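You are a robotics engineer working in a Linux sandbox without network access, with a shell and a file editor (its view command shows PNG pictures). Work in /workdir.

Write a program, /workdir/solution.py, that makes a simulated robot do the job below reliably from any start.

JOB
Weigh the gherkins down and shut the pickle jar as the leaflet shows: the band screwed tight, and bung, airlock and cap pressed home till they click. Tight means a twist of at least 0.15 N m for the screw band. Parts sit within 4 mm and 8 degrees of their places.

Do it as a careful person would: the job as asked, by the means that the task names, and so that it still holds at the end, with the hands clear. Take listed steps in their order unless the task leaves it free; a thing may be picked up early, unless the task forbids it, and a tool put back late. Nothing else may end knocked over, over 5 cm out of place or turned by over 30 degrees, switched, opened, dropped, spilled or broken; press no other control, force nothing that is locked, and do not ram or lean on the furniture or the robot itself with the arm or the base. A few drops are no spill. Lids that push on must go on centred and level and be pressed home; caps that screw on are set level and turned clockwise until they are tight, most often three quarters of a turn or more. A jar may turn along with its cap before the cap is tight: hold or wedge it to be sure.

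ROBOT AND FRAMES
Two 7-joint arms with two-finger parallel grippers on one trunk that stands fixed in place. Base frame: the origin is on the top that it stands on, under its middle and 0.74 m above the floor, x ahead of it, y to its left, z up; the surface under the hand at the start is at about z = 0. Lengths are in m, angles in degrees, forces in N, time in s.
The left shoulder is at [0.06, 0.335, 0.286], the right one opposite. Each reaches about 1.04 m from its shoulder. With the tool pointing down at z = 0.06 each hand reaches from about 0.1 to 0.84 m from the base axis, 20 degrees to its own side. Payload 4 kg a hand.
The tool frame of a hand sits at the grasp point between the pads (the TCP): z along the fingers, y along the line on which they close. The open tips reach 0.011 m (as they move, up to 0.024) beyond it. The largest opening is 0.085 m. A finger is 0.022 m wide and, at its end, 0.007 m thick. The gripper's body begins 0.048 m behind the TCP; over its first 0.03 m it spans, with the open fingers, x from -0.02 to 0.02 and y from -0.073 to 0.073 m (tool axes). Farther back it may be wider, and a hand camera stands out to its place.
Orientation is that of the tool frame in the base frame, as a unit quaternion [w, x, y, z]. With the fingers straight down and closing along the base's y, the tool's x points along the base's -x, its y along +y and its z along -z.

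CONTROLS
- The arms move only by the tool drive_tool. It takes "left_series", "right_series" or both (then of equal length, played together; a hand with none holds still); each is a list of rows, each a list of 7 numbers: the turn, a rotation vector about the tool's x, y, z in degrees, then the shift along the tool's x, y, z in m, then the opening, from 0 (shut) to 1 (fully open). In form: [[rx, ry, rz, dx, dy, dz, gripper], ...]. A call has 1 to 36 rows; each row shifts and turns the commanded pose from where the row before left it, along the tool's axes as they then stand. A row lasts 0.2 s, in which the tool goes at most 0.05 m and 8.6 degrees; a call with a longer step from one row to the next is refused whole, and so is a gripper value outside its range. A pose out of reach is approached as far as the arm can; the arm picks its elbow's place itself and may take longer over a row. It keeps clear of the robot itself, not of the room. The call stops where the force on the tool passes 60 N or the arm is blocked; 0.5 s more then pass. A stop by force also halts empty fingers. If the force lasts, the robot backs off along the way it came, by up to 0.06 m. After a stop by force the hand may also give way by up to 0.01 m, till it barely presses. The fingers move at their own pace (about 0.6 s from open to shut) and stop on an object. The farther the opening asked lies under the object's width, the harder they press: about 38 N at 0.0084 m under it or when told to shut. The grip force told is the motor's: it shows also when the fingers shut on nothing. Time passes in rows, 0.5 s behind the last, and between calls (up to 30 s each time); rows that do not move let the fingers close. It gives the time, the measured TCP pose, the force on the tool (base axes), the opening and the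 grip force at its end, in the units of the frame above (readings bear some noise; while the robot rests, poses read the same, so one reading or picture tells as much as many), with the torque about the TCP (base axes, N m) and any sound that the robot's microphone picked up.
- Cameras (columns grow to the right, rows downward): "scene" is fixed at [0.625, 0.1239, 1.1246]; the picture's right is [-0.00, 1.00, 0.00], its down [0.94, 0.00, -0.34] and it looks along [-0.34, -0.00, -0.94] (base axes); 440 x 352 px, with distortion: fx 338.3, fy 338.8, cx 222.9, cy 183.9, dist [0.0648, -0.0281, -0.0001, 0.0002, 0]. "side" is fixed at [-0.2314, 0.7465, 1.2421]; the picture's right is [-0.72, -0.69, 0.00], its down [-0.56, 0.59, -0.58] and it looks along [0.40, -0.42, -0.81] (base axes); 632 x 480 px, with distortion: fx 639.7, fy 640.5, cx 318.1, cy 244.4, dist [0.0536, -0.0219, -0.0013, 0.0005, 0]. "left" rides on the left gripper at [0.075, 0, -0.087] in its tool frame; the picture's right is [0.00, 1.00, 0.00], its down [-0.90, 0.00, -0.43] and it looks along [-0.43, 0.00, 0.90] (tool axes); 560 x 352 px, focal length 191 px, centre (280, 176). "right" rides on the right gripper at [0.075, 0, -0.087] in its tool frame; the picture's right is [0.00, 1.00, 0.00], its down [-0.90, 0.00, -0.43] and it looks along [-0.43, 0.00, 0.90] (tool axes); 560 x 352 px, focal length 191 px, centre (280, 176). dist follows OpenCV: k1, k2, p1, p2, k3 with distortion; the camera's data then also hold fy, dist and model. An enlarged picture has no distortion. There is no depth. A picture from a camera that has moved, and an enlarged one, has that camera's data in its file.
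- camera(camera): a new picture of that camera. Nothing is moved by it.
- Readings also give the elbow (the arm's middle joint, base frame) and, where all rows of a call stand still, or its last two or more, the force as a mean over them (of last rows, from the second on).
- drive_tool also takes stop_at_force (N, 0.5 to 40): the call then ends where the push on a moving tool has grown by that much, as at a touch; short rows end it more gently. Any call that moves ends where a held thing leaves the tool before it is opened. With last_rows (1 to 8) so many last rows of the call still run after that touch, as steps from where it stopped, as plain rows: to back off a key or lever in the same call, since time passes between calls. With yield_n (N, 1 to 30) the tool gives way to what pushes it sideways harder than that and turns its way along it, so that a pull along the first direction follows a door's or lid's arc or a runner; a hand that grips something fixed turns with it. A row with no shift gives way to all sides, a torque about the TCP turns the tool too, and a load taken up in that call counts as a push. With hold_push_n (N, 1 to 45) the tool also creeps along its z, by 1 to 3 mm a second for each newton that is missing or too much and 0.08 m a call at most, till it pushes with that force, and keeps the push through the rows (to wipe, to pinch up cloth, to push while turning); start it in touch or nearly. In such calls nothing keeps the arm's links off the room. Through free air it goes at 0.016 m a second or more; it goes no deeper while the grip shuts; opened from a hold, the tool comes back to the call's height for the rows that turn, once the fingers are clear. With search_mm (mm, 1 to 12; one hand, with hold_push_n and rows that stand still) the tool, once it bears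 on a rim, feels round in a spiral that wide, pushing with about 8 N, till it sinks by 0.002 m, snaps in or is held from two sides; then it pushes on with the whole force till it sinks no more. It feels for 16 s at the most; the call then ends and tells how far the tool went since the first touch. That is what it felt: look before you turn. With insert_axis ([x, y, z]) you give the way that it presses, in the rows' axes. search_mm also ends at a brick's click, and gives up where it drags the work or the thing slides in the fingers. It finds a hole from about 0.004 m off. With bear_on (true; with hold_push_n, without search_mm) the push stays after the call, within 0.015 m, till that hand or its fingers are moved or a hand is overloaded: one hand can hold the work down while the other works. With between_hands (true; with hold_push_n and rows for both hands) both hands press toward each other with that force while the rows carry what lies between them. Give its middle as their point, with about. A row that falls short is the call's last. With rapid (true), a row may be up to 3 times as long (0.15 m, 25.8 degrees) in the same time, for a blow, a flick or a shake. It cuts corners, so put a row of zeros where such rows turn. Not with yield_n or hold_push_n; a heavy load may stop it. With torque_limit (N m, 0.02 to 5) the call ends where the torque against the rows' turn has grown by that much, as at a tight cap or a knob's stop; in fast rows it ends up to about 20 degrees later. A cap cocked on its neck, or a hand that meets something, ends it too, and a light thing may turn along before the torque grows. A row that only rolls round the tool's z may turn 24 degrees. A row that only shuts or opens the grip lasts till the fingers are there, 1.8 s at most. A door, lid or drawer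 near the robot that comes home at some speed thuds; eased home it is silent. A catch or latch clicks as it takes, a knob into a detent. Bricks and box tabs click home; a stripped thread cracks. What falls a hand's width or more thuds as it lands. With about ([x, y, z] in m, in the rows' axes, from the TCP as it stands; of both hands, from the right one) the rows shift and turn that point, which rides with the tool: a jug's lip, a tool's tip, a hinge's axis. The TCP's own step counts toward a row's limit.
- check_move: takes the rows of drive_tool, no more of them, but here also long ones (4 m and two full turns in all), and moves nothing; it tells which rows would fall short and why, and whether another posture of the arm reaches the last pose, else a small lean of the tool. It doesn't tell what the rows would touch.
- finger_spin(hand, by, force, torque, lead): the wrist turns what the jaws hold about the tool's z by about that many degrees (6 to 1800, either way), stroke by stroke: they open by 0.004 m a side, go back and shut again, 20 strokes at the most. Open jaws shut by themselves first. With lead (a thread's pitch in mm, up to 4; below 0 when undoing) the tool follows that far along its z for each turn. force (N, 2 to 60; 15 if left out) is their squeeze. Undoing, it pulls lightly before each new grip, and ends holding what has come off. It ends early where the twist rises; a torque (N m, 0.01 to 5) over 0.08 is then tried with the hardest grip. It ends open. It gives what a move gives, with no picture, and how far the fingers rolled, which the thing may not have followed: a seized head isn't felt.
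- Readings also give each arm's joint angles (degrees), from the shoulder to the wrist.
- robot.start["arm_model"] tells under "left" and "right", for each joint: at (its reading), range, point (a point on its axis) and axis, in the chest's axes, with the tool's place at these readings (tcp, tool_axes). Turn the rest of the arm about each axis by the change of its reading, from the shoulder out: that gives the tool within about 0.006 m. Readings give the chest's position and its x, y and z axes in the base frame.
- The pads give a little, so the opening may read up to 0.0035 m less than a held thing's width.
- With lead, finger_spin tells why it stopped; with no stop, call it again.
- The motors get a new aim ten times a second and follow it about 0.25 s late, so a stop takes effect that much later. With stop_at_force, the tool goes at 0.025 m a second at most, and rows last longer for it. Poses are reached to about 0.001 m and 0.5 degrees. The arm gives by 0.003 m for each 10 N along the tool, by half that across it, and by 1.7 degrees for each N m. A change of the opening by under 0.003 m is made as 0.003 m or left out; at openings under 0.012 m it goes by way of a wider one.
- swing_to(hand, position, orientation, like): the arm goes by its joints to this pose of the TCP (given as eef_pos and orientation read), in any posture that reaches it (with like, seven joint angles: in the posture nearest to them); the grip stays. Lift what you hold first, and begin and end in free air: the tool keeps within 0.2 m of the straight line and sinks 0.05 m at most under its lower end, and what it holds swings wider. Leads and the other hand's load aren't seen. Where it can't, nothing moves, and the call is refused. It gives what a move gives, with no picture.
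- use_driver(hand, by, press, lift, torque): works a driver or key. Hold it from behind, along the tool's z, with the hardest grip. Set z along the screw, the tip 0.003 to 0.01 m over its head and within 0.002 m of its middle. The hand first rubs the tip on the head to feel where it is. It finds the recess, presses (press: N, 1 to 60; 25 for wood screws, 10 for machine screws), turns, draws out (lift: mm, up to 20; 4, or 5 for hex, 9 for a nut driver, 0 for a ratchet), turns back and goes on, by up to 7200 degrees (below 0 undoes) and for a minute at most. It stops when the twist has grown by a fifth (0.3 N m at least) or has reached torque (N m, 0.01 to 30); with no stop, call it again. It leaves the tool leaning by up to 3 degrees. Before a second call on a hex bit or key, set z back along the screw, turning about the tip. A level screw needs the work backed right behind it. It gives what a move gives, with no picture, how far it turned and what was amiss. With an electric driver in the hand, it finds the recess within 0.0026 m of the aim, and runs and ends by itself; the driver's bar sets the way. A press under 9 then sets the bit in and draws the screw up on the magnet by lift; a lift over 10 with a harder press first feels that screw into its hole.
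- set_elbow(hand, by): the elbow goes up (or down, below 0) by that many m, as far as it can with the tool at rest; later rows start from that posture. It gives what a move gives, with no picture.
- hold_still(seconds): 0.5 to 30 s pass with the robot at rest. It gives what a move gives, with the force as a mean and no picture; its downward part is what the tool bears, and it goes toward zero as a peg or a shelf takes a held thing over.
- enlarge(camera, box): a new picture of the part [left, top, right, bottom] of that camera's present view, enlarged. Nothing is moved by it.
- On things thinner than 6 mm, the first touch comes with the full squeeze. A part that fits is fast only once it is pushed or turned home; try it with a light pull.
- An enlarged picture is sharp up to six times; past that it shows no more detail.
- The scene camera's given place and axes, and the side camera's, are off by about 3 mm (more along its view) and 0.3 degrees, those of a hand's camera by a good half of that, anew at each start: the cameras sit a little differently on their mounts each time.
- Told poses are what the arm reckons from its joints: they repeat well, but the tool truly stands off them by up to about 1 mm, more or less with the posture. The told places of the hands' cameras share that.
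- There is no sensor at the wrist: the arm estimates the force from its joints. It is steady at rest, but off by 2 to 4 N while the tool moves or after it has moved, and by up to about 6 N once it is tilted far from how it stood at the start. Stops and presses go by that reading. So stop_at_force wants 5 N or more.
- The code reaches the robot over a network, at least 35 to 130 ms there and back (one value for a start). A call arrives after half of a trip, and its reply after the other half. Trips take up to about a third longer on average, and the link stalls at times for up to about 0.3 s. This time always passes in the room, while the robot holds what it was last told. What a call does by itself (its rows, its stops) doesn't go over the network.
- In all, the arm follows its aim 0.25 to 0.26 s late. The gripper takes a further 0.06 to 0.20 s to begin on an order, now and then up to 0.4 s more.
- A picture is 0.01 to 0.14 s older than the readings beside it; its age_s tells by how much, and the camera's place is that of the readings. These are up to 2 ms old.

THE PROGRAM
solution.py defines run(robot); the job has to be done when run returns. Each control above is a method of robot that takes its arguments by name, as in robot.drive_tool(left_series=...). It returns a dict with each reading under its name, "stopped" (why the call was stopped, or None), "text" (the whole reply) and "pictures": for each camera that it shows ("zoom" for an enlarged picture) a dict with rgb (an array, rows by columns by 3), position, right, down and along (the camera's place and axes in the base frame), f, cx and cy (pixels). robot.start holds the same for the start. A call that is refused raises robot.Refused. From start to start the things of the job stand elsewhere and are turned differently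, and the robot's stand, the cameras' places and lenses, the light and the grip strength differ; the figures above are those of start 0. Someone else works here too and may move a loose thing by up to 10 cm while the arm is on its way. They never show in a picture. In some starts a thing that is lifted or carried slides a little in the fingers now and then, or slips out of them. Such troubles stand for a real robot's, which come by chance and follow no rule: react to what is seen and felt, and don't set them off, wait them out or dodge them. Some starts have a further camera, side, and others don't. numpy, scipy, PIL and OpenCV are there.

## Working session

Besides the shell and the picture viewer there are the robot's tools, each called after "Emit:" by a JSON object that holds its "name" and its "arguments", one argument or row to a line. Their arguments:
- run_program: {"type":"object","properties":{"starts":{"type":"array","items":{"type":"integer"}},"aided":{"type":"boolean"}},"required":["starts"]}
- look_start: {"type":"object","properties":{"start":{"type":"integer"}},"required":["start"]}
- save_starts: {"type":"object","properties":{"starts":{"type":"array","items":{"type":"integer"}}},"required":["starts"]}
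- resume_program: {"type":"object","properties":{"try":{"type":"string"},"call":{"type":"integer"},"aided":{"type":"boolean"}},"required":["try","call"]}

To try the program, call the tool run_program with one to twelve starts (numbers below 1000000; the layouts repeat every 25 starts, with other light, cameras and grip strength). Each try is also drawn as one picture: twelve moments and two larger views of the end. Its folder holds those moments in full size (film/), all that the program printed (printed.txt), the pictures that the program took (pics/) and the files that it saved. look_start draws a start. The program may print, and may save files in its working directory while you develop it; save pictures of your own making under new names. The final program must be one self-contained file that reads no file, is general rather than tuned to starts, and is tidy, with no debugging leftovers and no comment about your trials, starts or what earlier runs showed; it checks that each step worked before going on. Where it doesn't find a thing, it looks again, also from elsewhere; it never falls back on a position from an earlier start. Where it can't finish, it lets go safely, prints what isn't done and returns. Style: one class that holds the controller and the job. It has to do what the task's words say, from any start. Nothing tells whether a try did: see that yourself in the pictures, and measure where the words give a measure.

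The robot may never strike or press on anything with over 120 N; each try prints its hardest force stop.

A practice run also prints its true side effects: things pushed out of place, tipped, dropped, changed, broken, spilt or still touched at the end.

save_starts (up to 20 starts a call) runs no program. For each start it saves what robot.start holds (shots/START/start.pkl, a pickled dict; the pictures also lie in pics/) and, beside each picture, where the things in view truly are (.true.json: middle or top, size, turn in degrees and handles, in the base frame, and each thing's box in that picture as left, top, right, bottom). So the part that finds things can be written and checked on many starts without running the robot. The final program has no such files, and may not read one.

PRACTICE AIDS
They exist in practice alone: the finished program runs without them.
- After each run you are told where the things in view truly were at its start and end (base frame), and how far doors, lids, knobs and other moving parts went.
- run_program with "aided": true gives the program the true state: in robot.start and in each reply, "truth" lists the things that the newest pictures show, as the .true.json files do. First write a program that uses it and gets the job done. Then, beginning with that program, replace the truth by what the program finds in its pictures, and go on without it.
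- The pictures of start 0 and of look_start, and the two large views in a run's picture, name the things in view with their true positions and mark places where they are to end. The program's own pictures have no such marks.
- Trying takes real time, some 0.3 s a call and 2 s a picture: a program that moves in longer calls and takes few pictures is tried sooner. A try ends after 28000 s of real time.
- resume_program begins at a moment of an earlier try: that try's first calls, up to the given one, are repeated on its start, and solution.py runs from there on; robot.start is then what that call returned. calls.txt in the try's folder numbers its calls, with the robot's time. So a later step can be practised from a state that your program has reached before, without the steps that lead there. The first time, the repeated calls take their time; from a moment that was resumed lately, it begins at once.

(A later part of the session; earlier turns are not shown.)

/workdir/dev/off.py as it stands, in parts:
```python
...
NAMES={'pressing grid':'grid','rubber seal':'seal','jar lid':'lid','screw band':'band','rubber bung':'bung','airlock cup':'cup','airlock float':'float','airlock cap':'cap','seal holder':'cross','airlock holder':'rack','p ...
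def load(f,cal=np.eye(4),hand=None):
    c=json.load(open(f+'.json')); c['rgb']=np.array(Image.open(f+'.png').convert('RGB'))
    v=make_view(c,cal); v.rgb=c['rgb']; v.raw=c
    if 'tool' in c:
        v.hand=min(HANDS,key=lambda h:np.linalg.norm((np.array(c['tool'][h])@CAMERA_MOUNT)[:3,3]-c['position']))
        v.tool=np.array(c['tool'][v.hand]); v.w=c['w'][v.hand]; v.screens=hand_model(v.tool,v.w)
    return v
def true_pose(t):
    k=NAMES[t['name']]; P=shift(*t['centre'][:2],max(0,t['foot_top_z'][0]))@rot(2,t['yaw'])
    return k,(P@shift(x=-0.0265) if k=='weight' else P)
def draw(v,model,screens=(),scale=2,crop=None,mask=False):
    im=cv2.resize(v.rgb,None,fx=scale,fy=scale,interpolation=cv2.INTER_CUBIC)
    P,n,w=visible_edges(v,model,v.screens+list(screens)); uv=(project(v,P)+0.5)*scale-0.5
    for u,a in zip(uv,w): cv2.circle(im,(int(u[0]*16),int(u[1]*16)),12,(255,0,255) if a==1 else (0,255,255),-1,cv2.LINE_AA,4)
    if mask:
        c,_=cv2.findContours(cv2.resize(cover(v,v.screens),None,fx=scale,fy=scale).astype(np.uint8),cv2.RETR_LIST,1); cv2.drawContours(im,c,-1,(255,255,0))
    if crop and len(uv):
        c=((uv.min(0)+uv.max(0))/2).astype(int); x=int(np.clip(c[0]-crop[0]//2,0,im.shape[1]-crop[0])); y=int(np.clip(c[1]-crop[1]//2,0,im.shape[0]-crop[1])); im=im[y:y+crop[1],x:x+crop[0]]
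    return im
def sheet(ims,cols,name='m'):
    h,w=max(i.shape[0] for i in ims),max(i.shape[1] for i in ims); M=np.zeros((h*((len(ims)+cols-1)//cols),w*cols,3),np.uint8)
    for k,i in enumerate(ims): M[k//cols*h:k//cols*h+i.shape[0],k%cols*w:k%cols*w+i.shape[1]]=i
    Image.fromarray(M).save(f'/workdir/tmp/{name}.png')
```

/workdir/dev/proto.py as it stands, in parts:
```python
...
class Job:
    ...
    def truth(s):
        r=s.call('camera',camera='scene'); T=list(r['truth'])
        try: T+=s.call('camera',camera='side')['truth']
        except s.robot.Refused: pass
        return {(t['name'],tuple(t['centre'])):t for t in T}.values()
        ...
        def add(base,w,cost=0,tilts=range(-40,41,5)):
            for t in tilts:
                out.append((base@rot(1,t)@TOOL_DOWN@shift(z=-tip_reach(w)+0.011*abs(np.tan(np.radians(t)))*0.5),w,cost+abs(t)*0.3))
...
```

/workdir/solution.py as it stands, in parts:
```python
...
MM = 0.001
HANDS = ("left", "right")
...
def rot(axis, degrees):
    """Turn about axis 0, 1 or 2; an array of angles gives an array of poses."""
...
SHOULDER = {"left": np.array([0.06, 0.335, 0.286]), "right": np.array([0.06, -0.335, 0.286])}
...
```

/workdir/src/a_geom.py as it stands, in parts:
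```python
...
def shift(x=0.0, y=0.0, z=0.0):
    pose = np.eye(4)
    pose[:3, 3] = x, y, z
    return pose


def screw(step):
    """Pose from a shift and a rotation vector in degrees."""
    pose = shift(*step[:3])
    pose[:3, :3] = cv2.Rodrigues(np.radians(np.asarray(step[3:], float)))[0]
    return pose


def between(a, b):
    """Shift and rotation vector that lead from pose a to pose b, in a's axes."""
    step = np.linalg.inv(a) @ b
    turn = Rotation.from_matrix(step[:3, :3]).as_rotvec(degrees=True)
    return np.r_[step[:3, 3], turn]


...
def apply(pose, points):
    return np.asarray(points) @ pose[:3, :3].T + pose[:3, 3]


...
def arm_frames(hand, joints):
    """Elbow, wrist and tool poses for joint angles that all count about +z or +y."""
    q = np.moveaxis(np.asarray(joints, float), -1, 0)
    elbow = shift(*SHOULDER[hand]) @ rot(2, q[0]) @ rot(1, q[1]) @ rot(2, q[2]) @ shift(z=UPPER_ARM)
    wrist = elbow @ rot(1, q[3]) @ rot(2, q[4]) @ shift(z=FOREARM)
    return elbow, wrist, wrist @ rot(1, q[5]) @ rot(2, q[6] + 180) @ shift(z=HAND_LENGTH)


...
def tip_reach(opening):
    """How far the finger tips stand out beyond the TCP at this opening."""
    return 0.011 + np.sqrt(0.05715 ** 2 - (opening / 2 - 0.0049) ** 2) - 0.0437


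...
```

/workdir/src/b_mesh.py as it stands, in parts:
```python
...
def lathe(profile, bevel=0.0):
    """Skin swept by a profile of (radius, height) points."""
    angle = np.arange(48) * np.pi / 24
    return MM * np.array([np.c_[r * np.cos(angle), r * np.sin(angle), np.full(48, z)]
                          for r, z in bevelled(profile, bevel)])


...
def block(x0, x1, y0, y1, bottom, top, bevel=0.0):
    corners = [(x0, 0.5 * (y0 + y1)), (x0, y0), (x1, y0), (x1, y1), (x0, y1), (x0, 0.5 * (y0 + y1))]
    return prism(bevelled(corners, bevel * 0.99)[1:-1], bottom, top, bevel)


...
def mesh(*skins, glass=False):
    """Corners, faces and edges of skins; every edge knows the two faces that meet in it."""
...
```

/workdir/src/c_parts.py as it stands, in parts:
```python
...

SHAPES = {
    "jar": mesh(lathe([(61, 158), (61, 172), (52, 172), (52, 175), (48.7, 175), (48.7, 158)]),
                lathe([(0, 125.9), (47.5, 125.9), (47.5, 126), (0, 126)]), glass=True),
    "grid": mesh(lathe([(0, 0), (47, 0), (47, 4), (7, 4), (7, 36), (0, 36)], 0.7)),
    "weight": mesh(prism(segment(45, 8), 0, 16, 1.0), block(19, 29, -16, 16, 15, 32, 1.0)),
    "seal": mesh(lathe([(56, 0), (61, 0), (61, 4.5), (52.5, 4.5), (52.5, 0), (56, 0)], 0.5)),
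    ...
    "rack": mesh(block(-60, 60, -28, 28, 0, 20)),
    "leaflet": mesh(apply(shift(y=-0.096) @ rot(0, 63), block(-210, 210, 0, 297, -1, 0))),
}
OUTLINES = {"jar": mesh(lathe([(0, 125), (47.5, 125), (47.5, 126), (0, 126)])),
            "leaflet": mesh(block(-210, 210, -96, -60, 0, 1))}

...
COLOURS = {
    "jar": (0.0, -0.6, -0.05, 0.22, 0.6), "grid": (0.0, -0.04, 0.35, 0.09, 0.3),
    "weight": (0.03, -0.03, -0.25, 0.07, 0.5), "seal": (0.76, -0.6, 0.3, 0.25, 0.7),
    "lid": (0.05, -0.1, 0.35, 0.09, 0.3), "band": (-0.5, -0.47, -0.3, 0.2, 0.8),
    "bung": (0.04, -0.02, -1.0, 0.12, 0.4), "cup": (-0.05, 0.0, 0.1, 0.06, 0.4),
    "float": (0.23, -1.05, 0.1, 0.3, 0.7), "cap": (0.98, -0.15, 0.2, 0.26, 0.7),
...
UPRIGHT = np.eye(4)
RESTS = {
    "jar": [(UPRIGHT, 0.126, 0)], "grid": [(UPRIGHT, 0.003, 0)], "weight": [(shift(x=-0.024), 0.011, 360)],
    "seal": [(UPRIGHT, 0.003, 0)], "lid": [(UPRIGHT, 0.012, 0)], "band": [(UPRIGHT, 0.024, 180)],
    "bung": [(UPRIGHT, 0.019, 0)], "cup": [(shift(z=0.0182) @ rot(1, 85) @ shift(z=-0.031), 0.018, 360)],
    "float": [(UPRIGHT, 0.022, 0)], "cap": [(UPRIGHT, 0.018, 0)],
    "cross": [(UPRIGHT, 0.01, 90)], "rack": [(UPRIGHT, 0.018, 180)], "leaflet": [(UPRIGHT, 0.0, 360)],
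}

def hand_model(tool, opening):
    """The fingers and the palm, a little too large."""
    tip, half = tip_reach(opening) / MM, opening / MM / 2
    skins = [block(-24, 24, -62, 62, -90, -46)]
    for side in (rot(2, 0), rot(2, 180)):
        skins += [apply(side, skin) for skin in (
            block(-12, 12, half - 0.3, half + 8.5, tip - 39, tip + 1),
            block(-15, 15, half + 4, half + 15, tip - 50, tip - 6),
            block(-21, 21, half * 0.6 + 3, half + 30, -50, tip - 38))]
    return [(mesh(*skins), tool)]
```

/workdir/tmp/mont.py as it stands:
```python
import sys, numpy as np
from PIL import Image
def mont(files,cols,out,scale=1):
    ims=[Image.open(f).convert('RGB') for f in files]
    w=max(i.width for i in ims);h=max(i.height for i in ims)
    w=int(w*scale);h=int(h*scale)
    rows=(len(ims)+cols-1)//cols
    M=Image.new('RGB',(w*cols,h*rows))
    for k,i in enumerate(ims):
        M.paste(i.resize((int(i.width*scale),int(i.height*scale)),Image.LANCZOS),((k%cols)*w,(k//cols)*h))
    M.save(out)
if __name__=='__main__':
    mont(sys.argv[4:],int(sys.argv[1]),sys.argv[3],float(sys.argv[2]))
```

View /workdir/tmp/m.png

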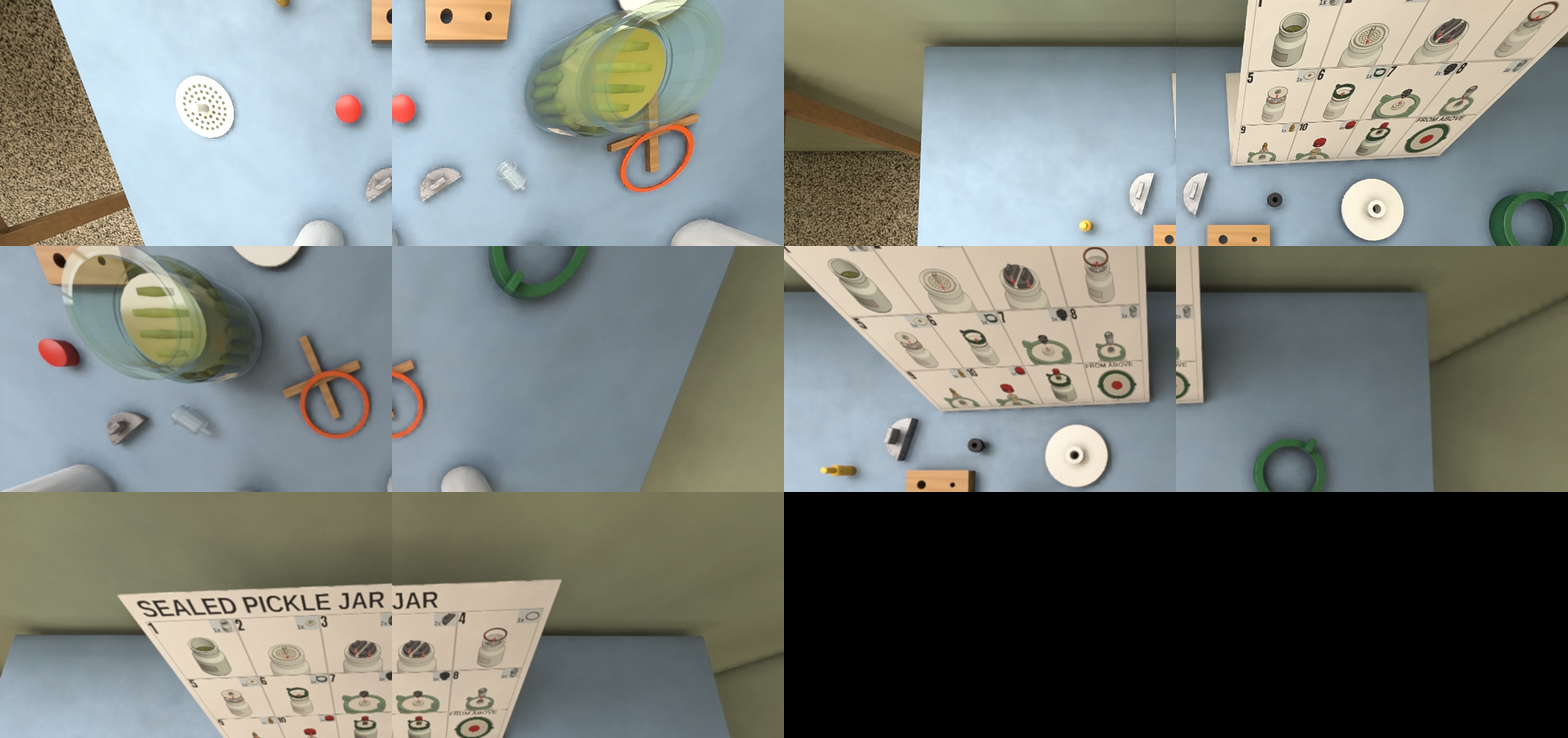

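```bash
cd /workdir; python3 - <<'E'
exec(open('dev/off.py').read())
for d in range(20):
    T={}
    for f in glob.glob(f'shots/{d}/pics/*.true.json'):
        J=json.load(open(f))
        for t in (J if isinstance(J,list) else J['things']): T[t['name'],tuple(t['centre'])]=t
    L=[t for t in T.values() if t['name']=='leaflet']; Jr=[t for t in T.values() if t['name']=='pickle jar']
    P=np.array([t['centre'][:2] for t in T.values() if t['name']!='leaflet'])
    print(d,len(T),[(t['centre'],t['yaw']) for t in L],[(t['centre'][:2],t['yaw']) for t in Jr],P.min(0),P.max(0))
print(L)
E
python3 tmp/mont.py 5 0.7 tmp/m.png $(for i in $(seq 0 19); do echo shots/$i/pics/000_scene.png; done)
```

```text
0 14 [([0.68, -0.001, 0.133], -94.0)] [([0.34, 0.1], -90.0)] [ 0.16 -0.32] [0.52 0.5 ]
1 14 [([0.683, -0.024, 0.133], -87.0)] [([0.34, 0.0], -90.0)] [ 0.19 -0.4 ] [0.52 0.51]
2 14 [([0.658, 0.052, 0.133], -92.0)] [([0.34, -0.05], -90.0)] [ 0.17 -0.35] [0.58 0.39]
3 14 [([0.541, 0.392, 0.133], -4.0)] [([0.5, 0.04], 0.0)] [ 0.12 -0.14] [0.88 0.26]
4 14 [([0.612, 0.389, 0.133], 1.0)] [([0.5, 0.04], 0.0)] [ 0.03 -0.17] [0.94 0.31]
5 14 [([0.614, -0.024, 0.133], -95.0)] [([0.29, -0.05], -90.0)] [ 0.14 -0.41] [0.5 0.4]
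6 13 [([0.444, 0.394, 0.133], 1.0)] [([0.5, 0.04], 0.0)] [ 0.17 -0.22] [0.88 0.24]
7 13 [] [([0.34, 0.1], -90.0)] [ 0.15 -0.32] [0.6 0.4]
8 14 [([0.674, -0.032, 0.133], -88.0)] [([0.34, 0.0], -90.0)] [ 0.16 -0.4 ] [0.49 0.45]
9 13 [([0.494, 0.381, 0.133], 2.0)] [([0.5, 0.04], 0.0)] [ 0.06 -0.18] [0.84 0.31]
10 14 [([0.654, -0.149, 0.133], -87.0)] [([0.29, -0.05], -90.0)] [ 0.05 -0.37] [0.53 0.39]
11 13 [] [([0.34, 0.0], -90.0)] [ 0.21 -0.41] [0.53 0.38]
12 14 [([0.674, -0.098, 0.133], -90.0)] [([0.34, -0.1], -90.0)] [ 0.15 -0.44] [0.6  0.27]
13 14 [([0.606, 0.138, 0.133], -95.0)] [([0.29, 0.05], -90.0)] [ 0.13 -0.35] [0.43 0.51]
14 14 [([0.675, 0.04, 0.133], -92.0)] [([0.34, 0.05], -90.0)] [ 0.15 -0.32] [0.62 0.43]
15 13 [([0.711, 0.029, 0.133], -90.0)] [([0.34, 0.0], -90.0)] [ 0.1  -0.41] [0.52 0.43]
16 14 [([0.664, -0.05, 0.133], -90.0)] [([0.29, -0.1], -90.0)] [ 0.1  -0.52] [0.47 0.34]
17 13 [] [([0.34, 0.0], -90.0)] [ 0.21 -0.37] [0.54 0.48]
18 13 [] [([0.34, 0.0], -90.0)] [ 0.14 -0.42] [0.55 0.47]
19 14 [([0.635, 0.04, 0.133], -95.0)] [([0.29, 0.1], -90.0)] [ 0.19 -0.3 ] [0.48 0.56]
[{'name': 'leaflet', 'centre': [0.635, 0.04, 0.133], 'size': [0.42, 0.193, 0.265], 'yaw': -95.0, 'tilt': 0, 'foot_top_z': [0.0, 0.265], 'box': [0, 171, 197, 323]}]
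```

View /workdir/tmp/m.png

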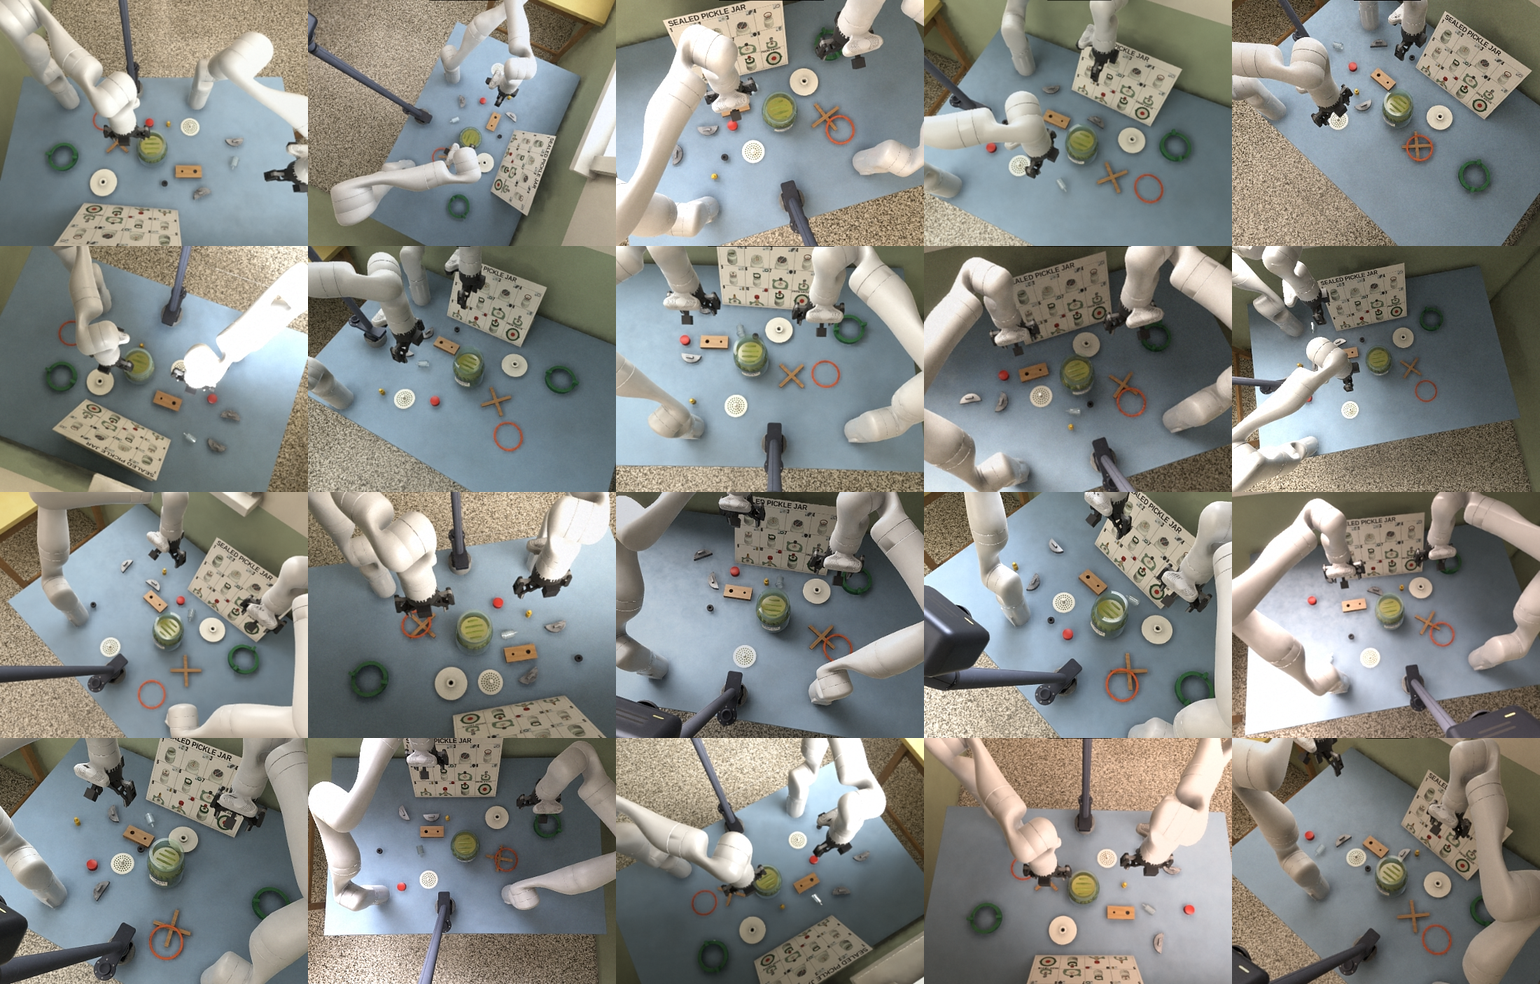

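```bash
cd /workdir; python3 - <<'E'
import re
p='src/c_parts.py'; s=open(p).read()
i=s.index('def hand_model')
s=s[:i]+'''def tube(radius, length):
    return mesh(lathe([(0, 0), *((radius, z) for z in np.linspace(0, length, 8)), (0, length)])[:, ::4])


def hand_model(tool, opening):
    """The fingers and the palm, a little too large."""
    tip, half = tip_reach(opening) / MM, opening / MM / 2
    skins = [block(-24, 24, -62, 62, -90, -46)]
    for side in (rot(2, 0), rot(2, 180)):
        skins += [apply(side, skin) for skin in (
            block(-12, 12, half - 0.3, half + 8.5, tip - 39, tip + 1),
            block(-15, 15, half + 4, half + 15, tip - 50, tip - 6),
            block(-21, 21, half * 0.6 + 3, half + 30, -50, tip - 38))]
    return [(mesh(*skins), tool)]


def arm_model(hand, joints):
    """The foot and the links of an arm."""
    elbow, wrist, _ = arm_frames(hand, joints)
    return [(tube(53, 340), shift(*SHOULDER[hand][:2])), (tube(60, 440), elbow @ rot(0, 180)),
            (tube(56, 340), wrist @ rot(0, 180))]


POST = [(tube(56, 110), np.eye(4)), (tube(32, 900), shift(x=0.01) @ rot(1, -14))]
'''
s=s.replace('''OUTLINES = {"jar": mesh(lathe([(0, 125), (47.5, 125), (47.5, 126), (0, 126)])),
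            "leaflet": mesh(block(-210, 210, -96, -60, 0, 1))}''','''BRINE = mesh(lathe([(0, 125), (47.5, 125), (47.5, 126), (0, 126)]))
JAR_BODY = mesh(lathe([(0, 0), (71, 0), (71, 140), (62, 175), (0, 175)]))''')
s=s.replace('''"rack": [(UPRIGHT, 0.018, 180)], "leaflet": [(UPRIGHT, 0.0, 360)],''','''"rack": [(UPRIGHT, 0.018, 180)],''')
s=s.replace('''    "leaflet": mesh(apply(shift(y=-0.096) @ rot(0, 63), block(-210, 210, 0, 297, -1, 0))),''','''    "leaflet": mesh(apply(LEAFLET_FACE, block(-210, 210, 0, 297, -1, 0))),''')
s=s.replace('SHAPES = {','LEAFLET_FACE = shift(y=-0.096) @ rot(0, 63)\nSHAPES = {',1)
open(p,'w').write(s)
E
cat > src/d_vision.py <<'E'


# ---------------------------------------------------------------- seeing
# A model is a list of (shape, pose).

def make_view(picture, correction):
    """A picture with its camera, a smoothed grey scale for each colour and its log colour ratios."""
    pose = shift(*picture["position"])
    pose[:3, :3] = np.array([picture["right"], picture["down"], picture["along"]]).T
    rgb = np.asarray(picture["rgb"], np.float32)
    smooth = cv2.GaussianBlur(rgb, (0, 0), 1.0) + 8
    red, green, blue = np.moveaxis(smooth, -1, 0)
    bright = smooth.max(2)
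    return SimpleNamespace(
        pose=pose @ correction, size=rgb.shape[1::-1], clear=np.ones_like(bright),
        lens=np.array([[picture["f"], 0, picture["cx"] - 0.5], [0, picture["f"], picture["cy"] - 0.5], [0, 0, 1]]),
        tone=cv2.GaussianBlur(16 * np.sqrt(rgb), (0, 0), 0.9),
        colour=np.log(np.dstack([red / green, blue / green, bright / np.median(bright)])))


def project(view, points):
    seen = apply(np.linalg.inv(view.pose), points) @ view.lens.T
    return seen[..., :2] / np.maximum(seen[..., 2:], 0.001)


def paint(size, polygons):
    mask = np.zeros(size[::-1], np.float32)
    for polygon in np.round(16 * np.clip(polygons, -20000, 20000)).astype(np.int32):
        cv2.fillConvexPoly(mask, polygon, 1.0, shift=4)
    return mask


def cover(view, model):
    """Mask of the pixels that a model takes up."""
    quads = np.concatenate([apply(pose, shape.quads) for shape, pose in model] + [np.zeros((0, 4, 3))])
    ahead = (apply(np.linalg.inv(view.pose), quads)[..., 2] > 0.01).all(1)
    return paint(view.size, project(view, quads[ahead]))


def without(view, model, margin=3):
    """The same view with a model's pixels left out."""
    blocked = cv2.dilate(cover(view, model), np.ones((2 * margin + 1,) * 2))
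    return SimpleNamespace(**{**vars(view), "clear": view.clear * (1 - blocked)})


def sample(image, pixels):
    """Values of an image at rows of points; zero outside it."""
    return cv2.remap(image, np.clip(pixels, -9, 9999).astype(np.float32), None, cv2.INTER_LINEAR)


def likeness(view, kind):
    """How well each pixel fits a thing's colour, from 0 to 1."""
    *typical, hue_spread, light_spread = COLOURS[kind]
    off = (view.colour - typical) / [hue_spread, hue_spread, light_spread]
    return np.exp(-0.5 * (off ** 2).sum(2)).astype(np.float32)


def hidden(eye, points, model):
    """Which points lie behind the opaque shapes of a model."""
    rays = points - eye
    behind = np.zeros(len(points), bool)
    for shape, pose in model:
        if shape.glass:
            continue
        quads, normals = apply(pose, shape.quads) - eye, shape.normals @ pose[:3, :3].T
        height = (quads[:, 0] * normals).sum(1)
        quads, normals, height = quads[height < 0], normals[height < 0], height[height < 0]
        crossing = height / np.minimum(rays @ normals.T, -1e-12)
        hit = crossing < 1 - 0.6 * MM / np.linalg.norm(rays, axis=1, keepdims=True)
        for i in range(4):
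            hit &= rays @ np.cross(quads[:, i - 1], quads[:, i]).T <= 1e-15
        behind |= hit.any(1)
    return behind


def visible_edges(view, model):
    """Points on the edges that the camera sees, their normals in the picture, and weights."""
    eye = view.pose[:3, 3]
    ends, weights = [], []
    for shape, pose in model:
        facing = ((apply(np.linalg.inv(pose), eye) - shape.quads[:, 0]) * shape.normals).sum(1) > 0
        first, second = facing[shape.edges[:, 2]], facing[shape.edges[:, 3]]
        chosen = (first != second) | (shape.crease & (first | shape.glass))
        ends.append(apply(pose, shape.corners[shape.edges[chosen, :2]]))
        weights.append(np.where(first != second, 1.0, 0.4)[chosen])
    ends, weights = np.concatenate(ends), np.concatenate(weights)
    along = np.diff(project(view, ends), axis=1)[:, 0]
    length = np.clip(np.linalg.norm(along, axis=1), 1e-6, 600)
    total = np.cumsum(length)
    marks = np.arange(0, total[-1], max(4.0, total[-1] / 1600))
    edge = np.searchsorted(total, marks)
    points = ends[edge, 1] + ((total[edge] - marks) / length[edge])[:, None] * (ends[edge, 0] - ends[edge, 1])
    normals = along[edge, ::-1] * [1, -1] / (np.linalg.norm(along[edge], axis=1, keepdims=True) + 1e-9)
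    pixels, weights = project(view, points), weights[edge]
    keep = sample(view.clear, pixels[None])[0] > 0.99
    keep[keep] = ~hidden(eye, points[keep], model)
    outline = keep & (weights == 1)
    if outline.any():
        keep &= outline | (cKDTree(pixels[outline]).query(pixels)[0] > 4)
    return points[keep], normals[keep], weights[keep]


def edge_profiles(view, pixels, normals, reach):
    """Edge strength across each normal, pixel by pixel, and how clearly that edge runs the right way."""
    steps = pixels[:, None] + np.arange(-reach - 1, reach + 2)[:, None] * normals[:, None]
    sideways = normals[:, None, ::-1] * [1.5, -1.5]
    rows = [sample(view.tone, steps + side * sideways) for side in (-1, 0, 1)]
    middle = sum(rows) / 3
    seen = sample(cv2.erode(view.clear, np.ones((5, 5)), borderValue=0), steps)[:, 1:-1] > 0.99
    across = seen * np.linalg.norm(middle[:, 2:] - middle[:, :-2], axis=2) / 2
    aslant = np.linalg.norm(rows[2] - rows[0], axis=2)[:, 1:-1] / 3
    return across, np.maximum(across - 1.5 * aslant, 0) / (across + 3)


def nearest_edges(strength, clarity, width):
    """For each profile, the offset of the best edge near its middle, and how clear that edge is."""
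    offsets = np.arange(strength.shape[1]) - strength.shape[1] // 2
    peak = (strength >= np.roll(strength, 1, 1)) & (strength > np.roll(strength, -1, 1))
    peak[:, [0, -1]] = False
    merit = peak * clarity * strength ** 0.25 * np.exp(-0.5 * (offsets / width) ** 2)
    row, best = np.arange(len(merit)), np.clip(merit.argmax(1), 1, len(offsets) - 2)
    before, top, after = (strength[row, best + i] for i in (-1, 0, 1))
    fine = np.clip(0.5 * (before - after) / np.minimum(before - 2 * top + after, -1e-6), -0.5, 0.5)
    return offsets[best] + fine, (peak * clarity)[row, best]


def fit(views, model, frame, doubt):
    """The motion that lays a model's edges on those of the pictures, and the share of them found.

    doubt gives how far the model may be off along (in millimetres) and about the axes of frame. A random
    search that narrows step by step finds the right edges, and least squares then settle on them.
    """
    doubt = np.array(doubt, float) * ([MM] * 3 + [1] * 3)
    random = np.random.default_rng(0)
    state, support = np.zeros(6), 0.0

    def motion(value):
        return frame @ screw(value * doubt) @ np.linalg.inv(frame)

    for spread in (1.0, 0.4, 0.0, 0.0):
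        moved = motion(state)
        nudges = [motion(state + 0.01 * unit) @ np.linalg.inv(moved) for unit in np.eye(6)]
        edges, slope, weights = [], [], []
        for view in views:
            points, normals, weight = visible_edges(view, [(shape, moved @ pose) for shape, pose in model])
            if len(points) >= 20:
                pixels = project(view, points)
                edges.append((view, pixels, normals))
                weights.append(weight)
                slope.append(np.stack([((project(view, apply(nudge, points)) - pixels) * normals).sum(1) / 0.01
                                       for nudge in nudges], 1))
        if not edges:
            return moved, 0.0
        slope, weights = np.concatenate(slope), np.concatenate(weights)
        typical = spread * np.sqrt((slope ** 2).sum(1).mean())
        reach = int(np.clip(4 * typical, 5, 120))
        strength, clarity = np.concatenate([edge_profiles(*edge, reach) for edge in edges], 1).astype(np.float32)
        step = np.zeros(6)
        if spread:
            scatter = spread * np.eye(6)
            for blur in np.geomspace(max(typical / 5, 1), 1, 7):
                soft = cv2.GaussianBlur(clarity, (2 * int(3 * blur) + 1, 1), blur) * np.sqrt(blur)
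                tries = step + random.normal(size=(600, 6)) @ scatter.T
                landing = np.clip(np.round(tries @ slope.T).astype(int) + reach, 0, 2 * reach)
                score = soft[np.arange(len(slope)), landing] @ weights / weights.sum()
                best = tries[np.argsort(0.004 * ((state + tries) ** 2).sum(1) - score)[:30]]
                step = best[:8].mean(0)
                scatter = np.linalg.cholesky(1.5 * np.cov(best.T) + 1e-5 * np.eye(6))
        else:
            offset, clear = nearest_edges(strength, clarity, 2.0)
            for _ in range(8):
                miss = offset - slope @ step
                trust = 0.2 * weights * clear / (1 + (miss / 0.8) ** 2)
                step += np.linalg.solve(slope.T @ (trust[:, None] * slope) + np.eye(6),
                                        slope.T @ (trust * miss) - state - step)
            support = ((clear > 0.15) & (np.abs(offset - slope @ step) < 1.5)) @ weights / weights.sum()
        state = state + step
    return motion(state), support


def direction_field(image):
    """Edges as vectors at twice their angle, so that both signs of an edge count alike, and their power."""
    dx, dy = (cv2.Sobel(image, cv2.CV_32F, *order, scale=0.125).reshape(*image.shape[:2], -1)
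              for order in ((1, 0), (0, 1)))
    return np.dstack([(dx * dx - dy * dy).sum(2), (2 * dx * dy).sum(2)]), (dx * dx + dy * dy).sum(2)


def from_above(views, kind, corner, size, pitch, height):
    """Edge directions, colour likeness and the number of views, over a level plane."""
    total = np.zeros((size[1], size[0], 4), np.float32)
    plane = np.array([[pitch, 0, corner[0]], [0, pitch, corner[1]], [0, 0, height], [0, 0, 1]])
    for view in views:
        mapping = view.lens @ np.linalg.inv(view.pose)[:3] @ plane
        tone, like, seen = (cv2.warpPerspective(layer, mapping, size, flags=cv2.INTER_LINEAR | cv2.WARP_INVERSE_MAP)
                            for layer in (view.tone, likeness(view, kind), view.clear))
        depth = mapping[2, 0] * np.arange(size[0]) + mapping[2, 1] * np.arange(size[1])[:, None] + mapping[2, 2]
        seen = cv2.erode(seen, np.ones((5, 5))) * (depth > 0.02)
        field, power = direction_field(cv2.GaussianBlur(tone, (0, 0), 1.0))
        total += np.dstack([field / (power + 4)[..., None], like, np.ones_like(like)]) * seen[..., None]
    total[..., :3] /= np.maximum(total[..., 3:], 1)
    return cv2.split(total)


def match(layer, stamp):
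    return cv2.filter2D(layer, -1, stamp, borderType=cv2.BORDER_CONSTANT)


def spot(views, kind, rest, middle, half, pitch, floor=0.0):
    """Likely places of a thing that rests in one way, best first, as (score, pose).

    The pictures are laid flat on the level of its outline, and outline and colour are matched there.
    """
    pose, level, period = rest
    size = tuple(int(2 * extent / pitch) for extent in half)
    corner = np.array(middle[:2]) - half
    *field, like, _ = from_above(views, kind, corner, size, pitch, floor + level)
    quads = apply(pose, (BRINE if kind == "jar" else SHAPES[kind]).quads)
    radius = int(np.linalg.norm(quads[..., :2], axis=2).max() / pitch) + 6
    best, turn = np.zeros(size[::-1], np.float32), np.zeros(size[::-1])
    for yaw in np.arange(0, period, min(np.degrees(4 / radius) + 1, 10)) if period else [0]:
        stamp = paint((2 * radius + 1,) * 2, apply(rot(2, yaw), quads)[..., :2] / pitch + radius)
        edges, power = direction_field(cv2.GaussianBlur(stamp, (0, 0), 1.2))
        line_score = sum(match(field[i], edges[..., i] / power.sum()) for i in (0, 1))
        score = np.maximum(line_score, 0) * np.sqrt(np.maximum(match(like, stamp / stamp.sum()), 0))
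        turn[score > best] = yaw
        best = np.maximum(best, score)
    found = []
    for _ in range(4):
        row, column = np.unravel_index(best.argmax(), best.shape)
        place = shift(*(corner + pitch * np.array([column, row])), floor)
        found.append((float(best[row, column]), place @ rot(2, turn[row, column]) @ pose))
        cv2.circle(best, (int(column), int(row)), int(0.7 * radius), 0, -1)
    return found


def spot_leaflet(views):
    """Score and pose of the leaflet: a leaning sheet with paper colour within its outline and none around it."""
    pitch, corner, size, radius = 0.008, np.array([0.0, -0.7]), (140, 175), 38
    across = np.arange(-0.256, 0.26, 0.004)
    levels = []
    for up in (-0.025, 0.02, 0.08, 0.15, 0.22, 0.275, 0.32):
        points = apply(LEAFLET_FACE, np.c_[across, 0 * across + up, 0 * across])
        inside = (np.abs(across) < 0.21) & (0 < up < 0.297)
        like = from_above(views, "leaflet", corner, size, pitch, max(points[0, 2], 0))[2]
        levels.append((points, np.where(inside, 1.0, -1.5), like))
    best = (0.0, np.eye(4))
    for yaw in range(0, 360, 4):
        score = 0
        for points, votes, like in levels:
            stamp = np.zeros((2 * radius + 1,) * 2, np.float32)
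            columns, rows = np.round(apply(rot(2, yaw), points)[:, :2] / pitch + radius).astype(int).T
            np.add.at(stamp, (rows, columns), votes / (4 * len(across)))
            score = score + match(like, stamp)
        row, column = np.unravel_index(score.argmax(), score.shape)
        if score[row, column] > best[0]:
            best = (float(score[row, column]), shift(*(corner + pitch * np.array([column, row]))) @ rot(2, yaw))
    return best
E
python3 - <<'E'
p='/workdir/dev/off.py'; s=open(p).read()
s=s.replace("v.screens=hand_model(v.tool,v.w)","v=without(v,hand_model(v.tool,v.w)+(POST+sum((arm_model(h,np.array(c['q'][h])) for h in HANDS),[]) if 'q' in c else []),1) if mask else v")
s=s.replace("def load(f,cal=np.eye(4),hand=None)","def load(f,cal=np.eye(4),mask=True)")
s=s.replace("def draw(v,model,screens=(),","def draw(v,model,").replace("visible_edges(v,model,v.screens+list(screens))","visible_edges(v,model)").replace("cover(v,v.screens)","1-v.clear")
open(p,'w').write(s)
E
cat > tmp/t1.py <<'E'
exec(open('/workdir/dev/off.py').read())
import sys
for d in sorted(glob.glob('runs/020_start*')):
    T=[true_pose(t) for t in json.load(open(d+'/truth.json'))]
    V=[load(f[:-5]) for f in sorted(glob.glob(d+'/sv_*.json'))]; t0=time.time(); out=[]
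    s,L=spot_leaflet(V); M,su=fit(V,[(SHAPES['leaflet'],L)],L,(10,10,0,0,0,3)); tr=[P for kk,P in T if kk=='leaflet']
    print(d[-6:],'leaflet %.2f %.2f'%(s,su),*[between(t,P)[[0,1,5]]*[1e3,1e3,1] for t in tr for P in(L,M@L)],round(time.time()-t0,1))
    V=[without(v,[(SHAPES['leaflet'],M@L)]) for v in V]
    for k in ['jar','band','seal','cap','rack','cross','lid','grid','bung','float','weight','weight','cup']:
        F=spot(V,k,RESTS[k][0],(0.5,0),(0.55,0.62),0.002)
        tr=[P for kk,P in T if kk==k]
        mid=SHAPES[k].corners.mean(0) if k in('weight','cup') else np.zeros(3)
        if k=='cup': mid=np.array([0,0,0.031])
        e=[min([np.hypot(*(apply(P,mid)-apply(t,mid))[:2]) for t in tr]+[9])*1000 for s,P in F]
        out.append(f"{k}:{F[0][0]:.2f}({e[0]:.0f})/{F[1][0]:.2f}")
        V=[without(v,[(JAR_BODY if k=='jar' else SHAPES[k],F[0][1])]) for v in V]
    print('   ',round(time.time()-t0),*out)
E
python3 tmp/t1.py
```

```text
start1 leaflet 0.68 0.49 [ 3.84 -3.21 -1.  ] [ 5.09  8.7  -0.15] 1.6
    14 jar:0.49(6)/0.12 band:0.60(3)/0.04 seal:0.71(2)/0.06 cap:0.69(1)/0.14 rack:0.78(2)/0.15 cross:0.33(3)/0.07 lid:0.82(3)/0.12 grid:0.66(4)/0.24 bung:0.59(1)/0.19 float:0.33(4)/0.11 weight:0.64(1)/0.60 weight:0.60(5)/0.19 cup:0.29(5)/0.19
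start2 leaflet 0.71 0.55 [-0.21  6.    0.  ] [-2.11  0.72  0.06] 1.5
    14 jar:0.53(4)/0.16 band:0.65(3)/0.05 seal:0.67(1)/0.04 cap:0.80(3)/0.06 rack:0.84(4)/0.16 cross:0.59(1)/0.09 lid:0.77(1)/0.16 grid:0.86(3)/0.18 bung:0.68(4)/0.23 float:0.48(3)/0.05 weight:0.64(7)/0.60 weight:0.60(4)/0.26 cup:0.34(4)/0.19
start4 leaflet 0.66 0.73 [-4.02 -0.93 -1.  ] [-4.55 -0.26 -0.1 ] 1.5
    14 jar:0.66(3)/0.21 band:0.68(5)/0.03 seal:0.59(4)/0.05 cap:0.69(5)/0.13 rack:0.83(3)/0.21 cross:0.36(4)/0.07 lid:0.81(3)/0.17 grid:0.79(4)/0.14 bung:0.56(4)/0.15 float:0.39(4)/0.22 weight:0.64(4)/0.46 weight:0.46(7)/0.25 cup:0.28(899)/0.20
start5 leaflet 0.72 0.64 [ 3.81  2.34 -1.  ] [ 0.01 16.35  0.33] 1.4
    13 jar:0.57(2)/0.18 band:0.66(1)/0.05 seal:0.76(2)/0.08 cap:0.72(3)/0.13 rack:0.87(2)/0.19 cross:0.76(1)/0.12 lid:0.77(1)/0.15 grid:0.80(2)/0.14 bung:0.48(2)/0.23 float:0.28(4)/0.17 weight:0.62(5)/0.58 weight:0.58(2)/0.19 cup:0.32(627)/0.25
start6 leaflet 0.67 0.64 [4.03 1.93 3.  ] [ 0.87  4.66 -1.08] 1.5
    13 jar:0.64(0)/0.23 band:0.65(1)/0.04 seal:0.72(1)/0.07 cap:0.73(1)/0.08 rack:0.86(2)/0.20 cross:0.74(9000)/0.09 lid:0.83(0)/0.21 grid:0.79(1)/0.18 bung:0.74(1)/0.23 float:0.49(0)/0.13 weight:0.62(5)/0.58 weight:0.58(6)/0.21 cup:0.38(4)/0.13
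start7 leaflet 0.71 0.60 1.5
    13 jar:0.68(2)/0.15 band:0.68(3)/0.03 seal:0.72(3)/0.03 cap:0.56(2)/0.20 rack:0.70(3)/0.15 cross:0.74(2)/0.12 lid:0.81(1)/0.18 grid:0.83(1)/0.16 bung:0.64(2)/0.20 float:0.27(8)/0.10 weight:0.58(3)/0.55 weight:0.55(2)/0.23 cup:0.31(1)/0.24
start8 leaflet 0.71 0.56 [-3.79  6.14  0.  ] [-1.77  0.87  0.11] 1.4
    13 jar:0.50(0)/0.18 band:0.61(1)/0.03 seal:0.62(3)/0.05 cap:0.72(1)/0.12 rack:0.85(0)/0.16 cross:0.45(2)/0.09 lid:0.78(1)/0.26 grid:0.70(1)/0.14 bung:0.68(0)/0.35 float:0.41(2)/0.07 weight:0.62(1)/0.57 weight:0.57(3)/0.20 cup:0.40(4)/0.21
start9 leaflet 0.62 0.61 [2.24 6.93 2.  ] [-0.77  4.3   0.57] 1.4
    13 jar:0.63(0)/0.20 band:0.63(3)/0.04 seal:0.67(2)/0.05 cap:0.54(2)/0.10 rack:0.73(2)/0.18 cross:0.72(9000)/0.08 lid:0.78(2)/0.15 grid:0.76(1)/0.14 bung:0.66(3)/0.19 float:0.10(14)/0.08 weight:0.61(3)/0.59 weight:0.59(4)/0.18 cup:0.26(5)/0.18
```

```bash
cd /workdir; cat > tmp/t2.py <<'E'
exec(open('/workdir/dev/off.py').read())
ims=[]
for d in sorted(glob.glob('runs/020_start*')):
    T=[true_pose(t) for t in json.load(open(d+'/truth.json'))]
    V=[load(f[:-5]) for f in sorted(glob.glob(d+'/sv_*.json'))]
    s,L=spot_leaflet(V)
    M=[(JAR_BODY if k=='jar' else SHAPES[k],P) for k,P in T if k not in('cup','float','leaflet')]+[(SHAPES['leaflet'],L)]
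    V=[without(v,M) for v in V]
    F=spot(V,'cup',RESTS['cup'][0],(0.5,0),(0.55,0.62),0.002)
    pts=[[P for k,P in T if k=='cup'][0][:3,3]+[0,0,0.018]]+[apply(P,[0,0,0.031]) for s,P in F[:2]]+[[P for k,P in T if k=='float'][0][:3,3]+[0,0,0.02]]
    print(d,[(round(s,2),P[:2,3]) for s,P in F])
    for p in pts:
        c=[]
        for v in V:
            u=project(v,p)
            if sample(v.clear,u[None,None])[0,0]>0.5: c.append(cv2.resize(cv2.getRectSubPix(v.rgb,(64,64),tuple(map(float,u))),(128,128),interpolation=cv2.INTER_CUBIC))
        ims+=(c+[np.zeros((128,128,3),np.uint8)]*3)[:3]
sheet(ims,12)
E
python3 tmp/t2.py
```

```text
runs/020_start1 [(0.29, array([0.17, 0.05])), (0.19, array([0.8 , 0.56])), (0.18, array([0.8 , 0.23])), (0.18, array([0.79, 0.35]))]
runs/020_start2 [(0.31, array([0.46, 0.05])), (0.19, array([0.79, 0.35])), (0.19, array([ 0.59, -0.38])), (0.18, array([0.38, 0.04]))]
runs/020_start4 [(0.27, array([0.9 , 0.06])), (0.2, array([0.38, 0.49])), (0.19, array([ 0.36, -0.36])), (0.18, array([ 0.97, -0.35]))]
runs/020_start5 [(0.33, array([ 0.48, -0.35])), (0.26, array([ 0.2 , -0.31])), (0.25, array([0.48, 0.24])), (0.23, array([ 0.33, -0.18]))]
runs/020_start6 [(0.38, array([ 0.25, -0.03])), (0.15, array([0.61, 0.02])), (0.14, array([ 0.22, -0.26])), (0.14, array([ 0.67, -0.03]))]
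runs/020_start7 [(0.31, array([0.52, 0.16])), (0.24, array([ 0.52, -0.3 ])), (0.23, array([ 0.13, -0.56])), (0.23, array([ 0.8 , -0.52]))]
runs/020_start8 [(0.4, array([0.23, 0.09])), (0.21, array([ 0.42, -0.43])), (0.18, array([ 0.19, -0.  ])), (0.18, array([ 0.8 , -0.39]))]
runs/020_start9 [(0.26, array([0.16, 0.28])), (0.21, array([0.61, 0.03])), (0.19, array([ 0.63, -0.09])), (0.18, array([0.2, 0.5]))]
```

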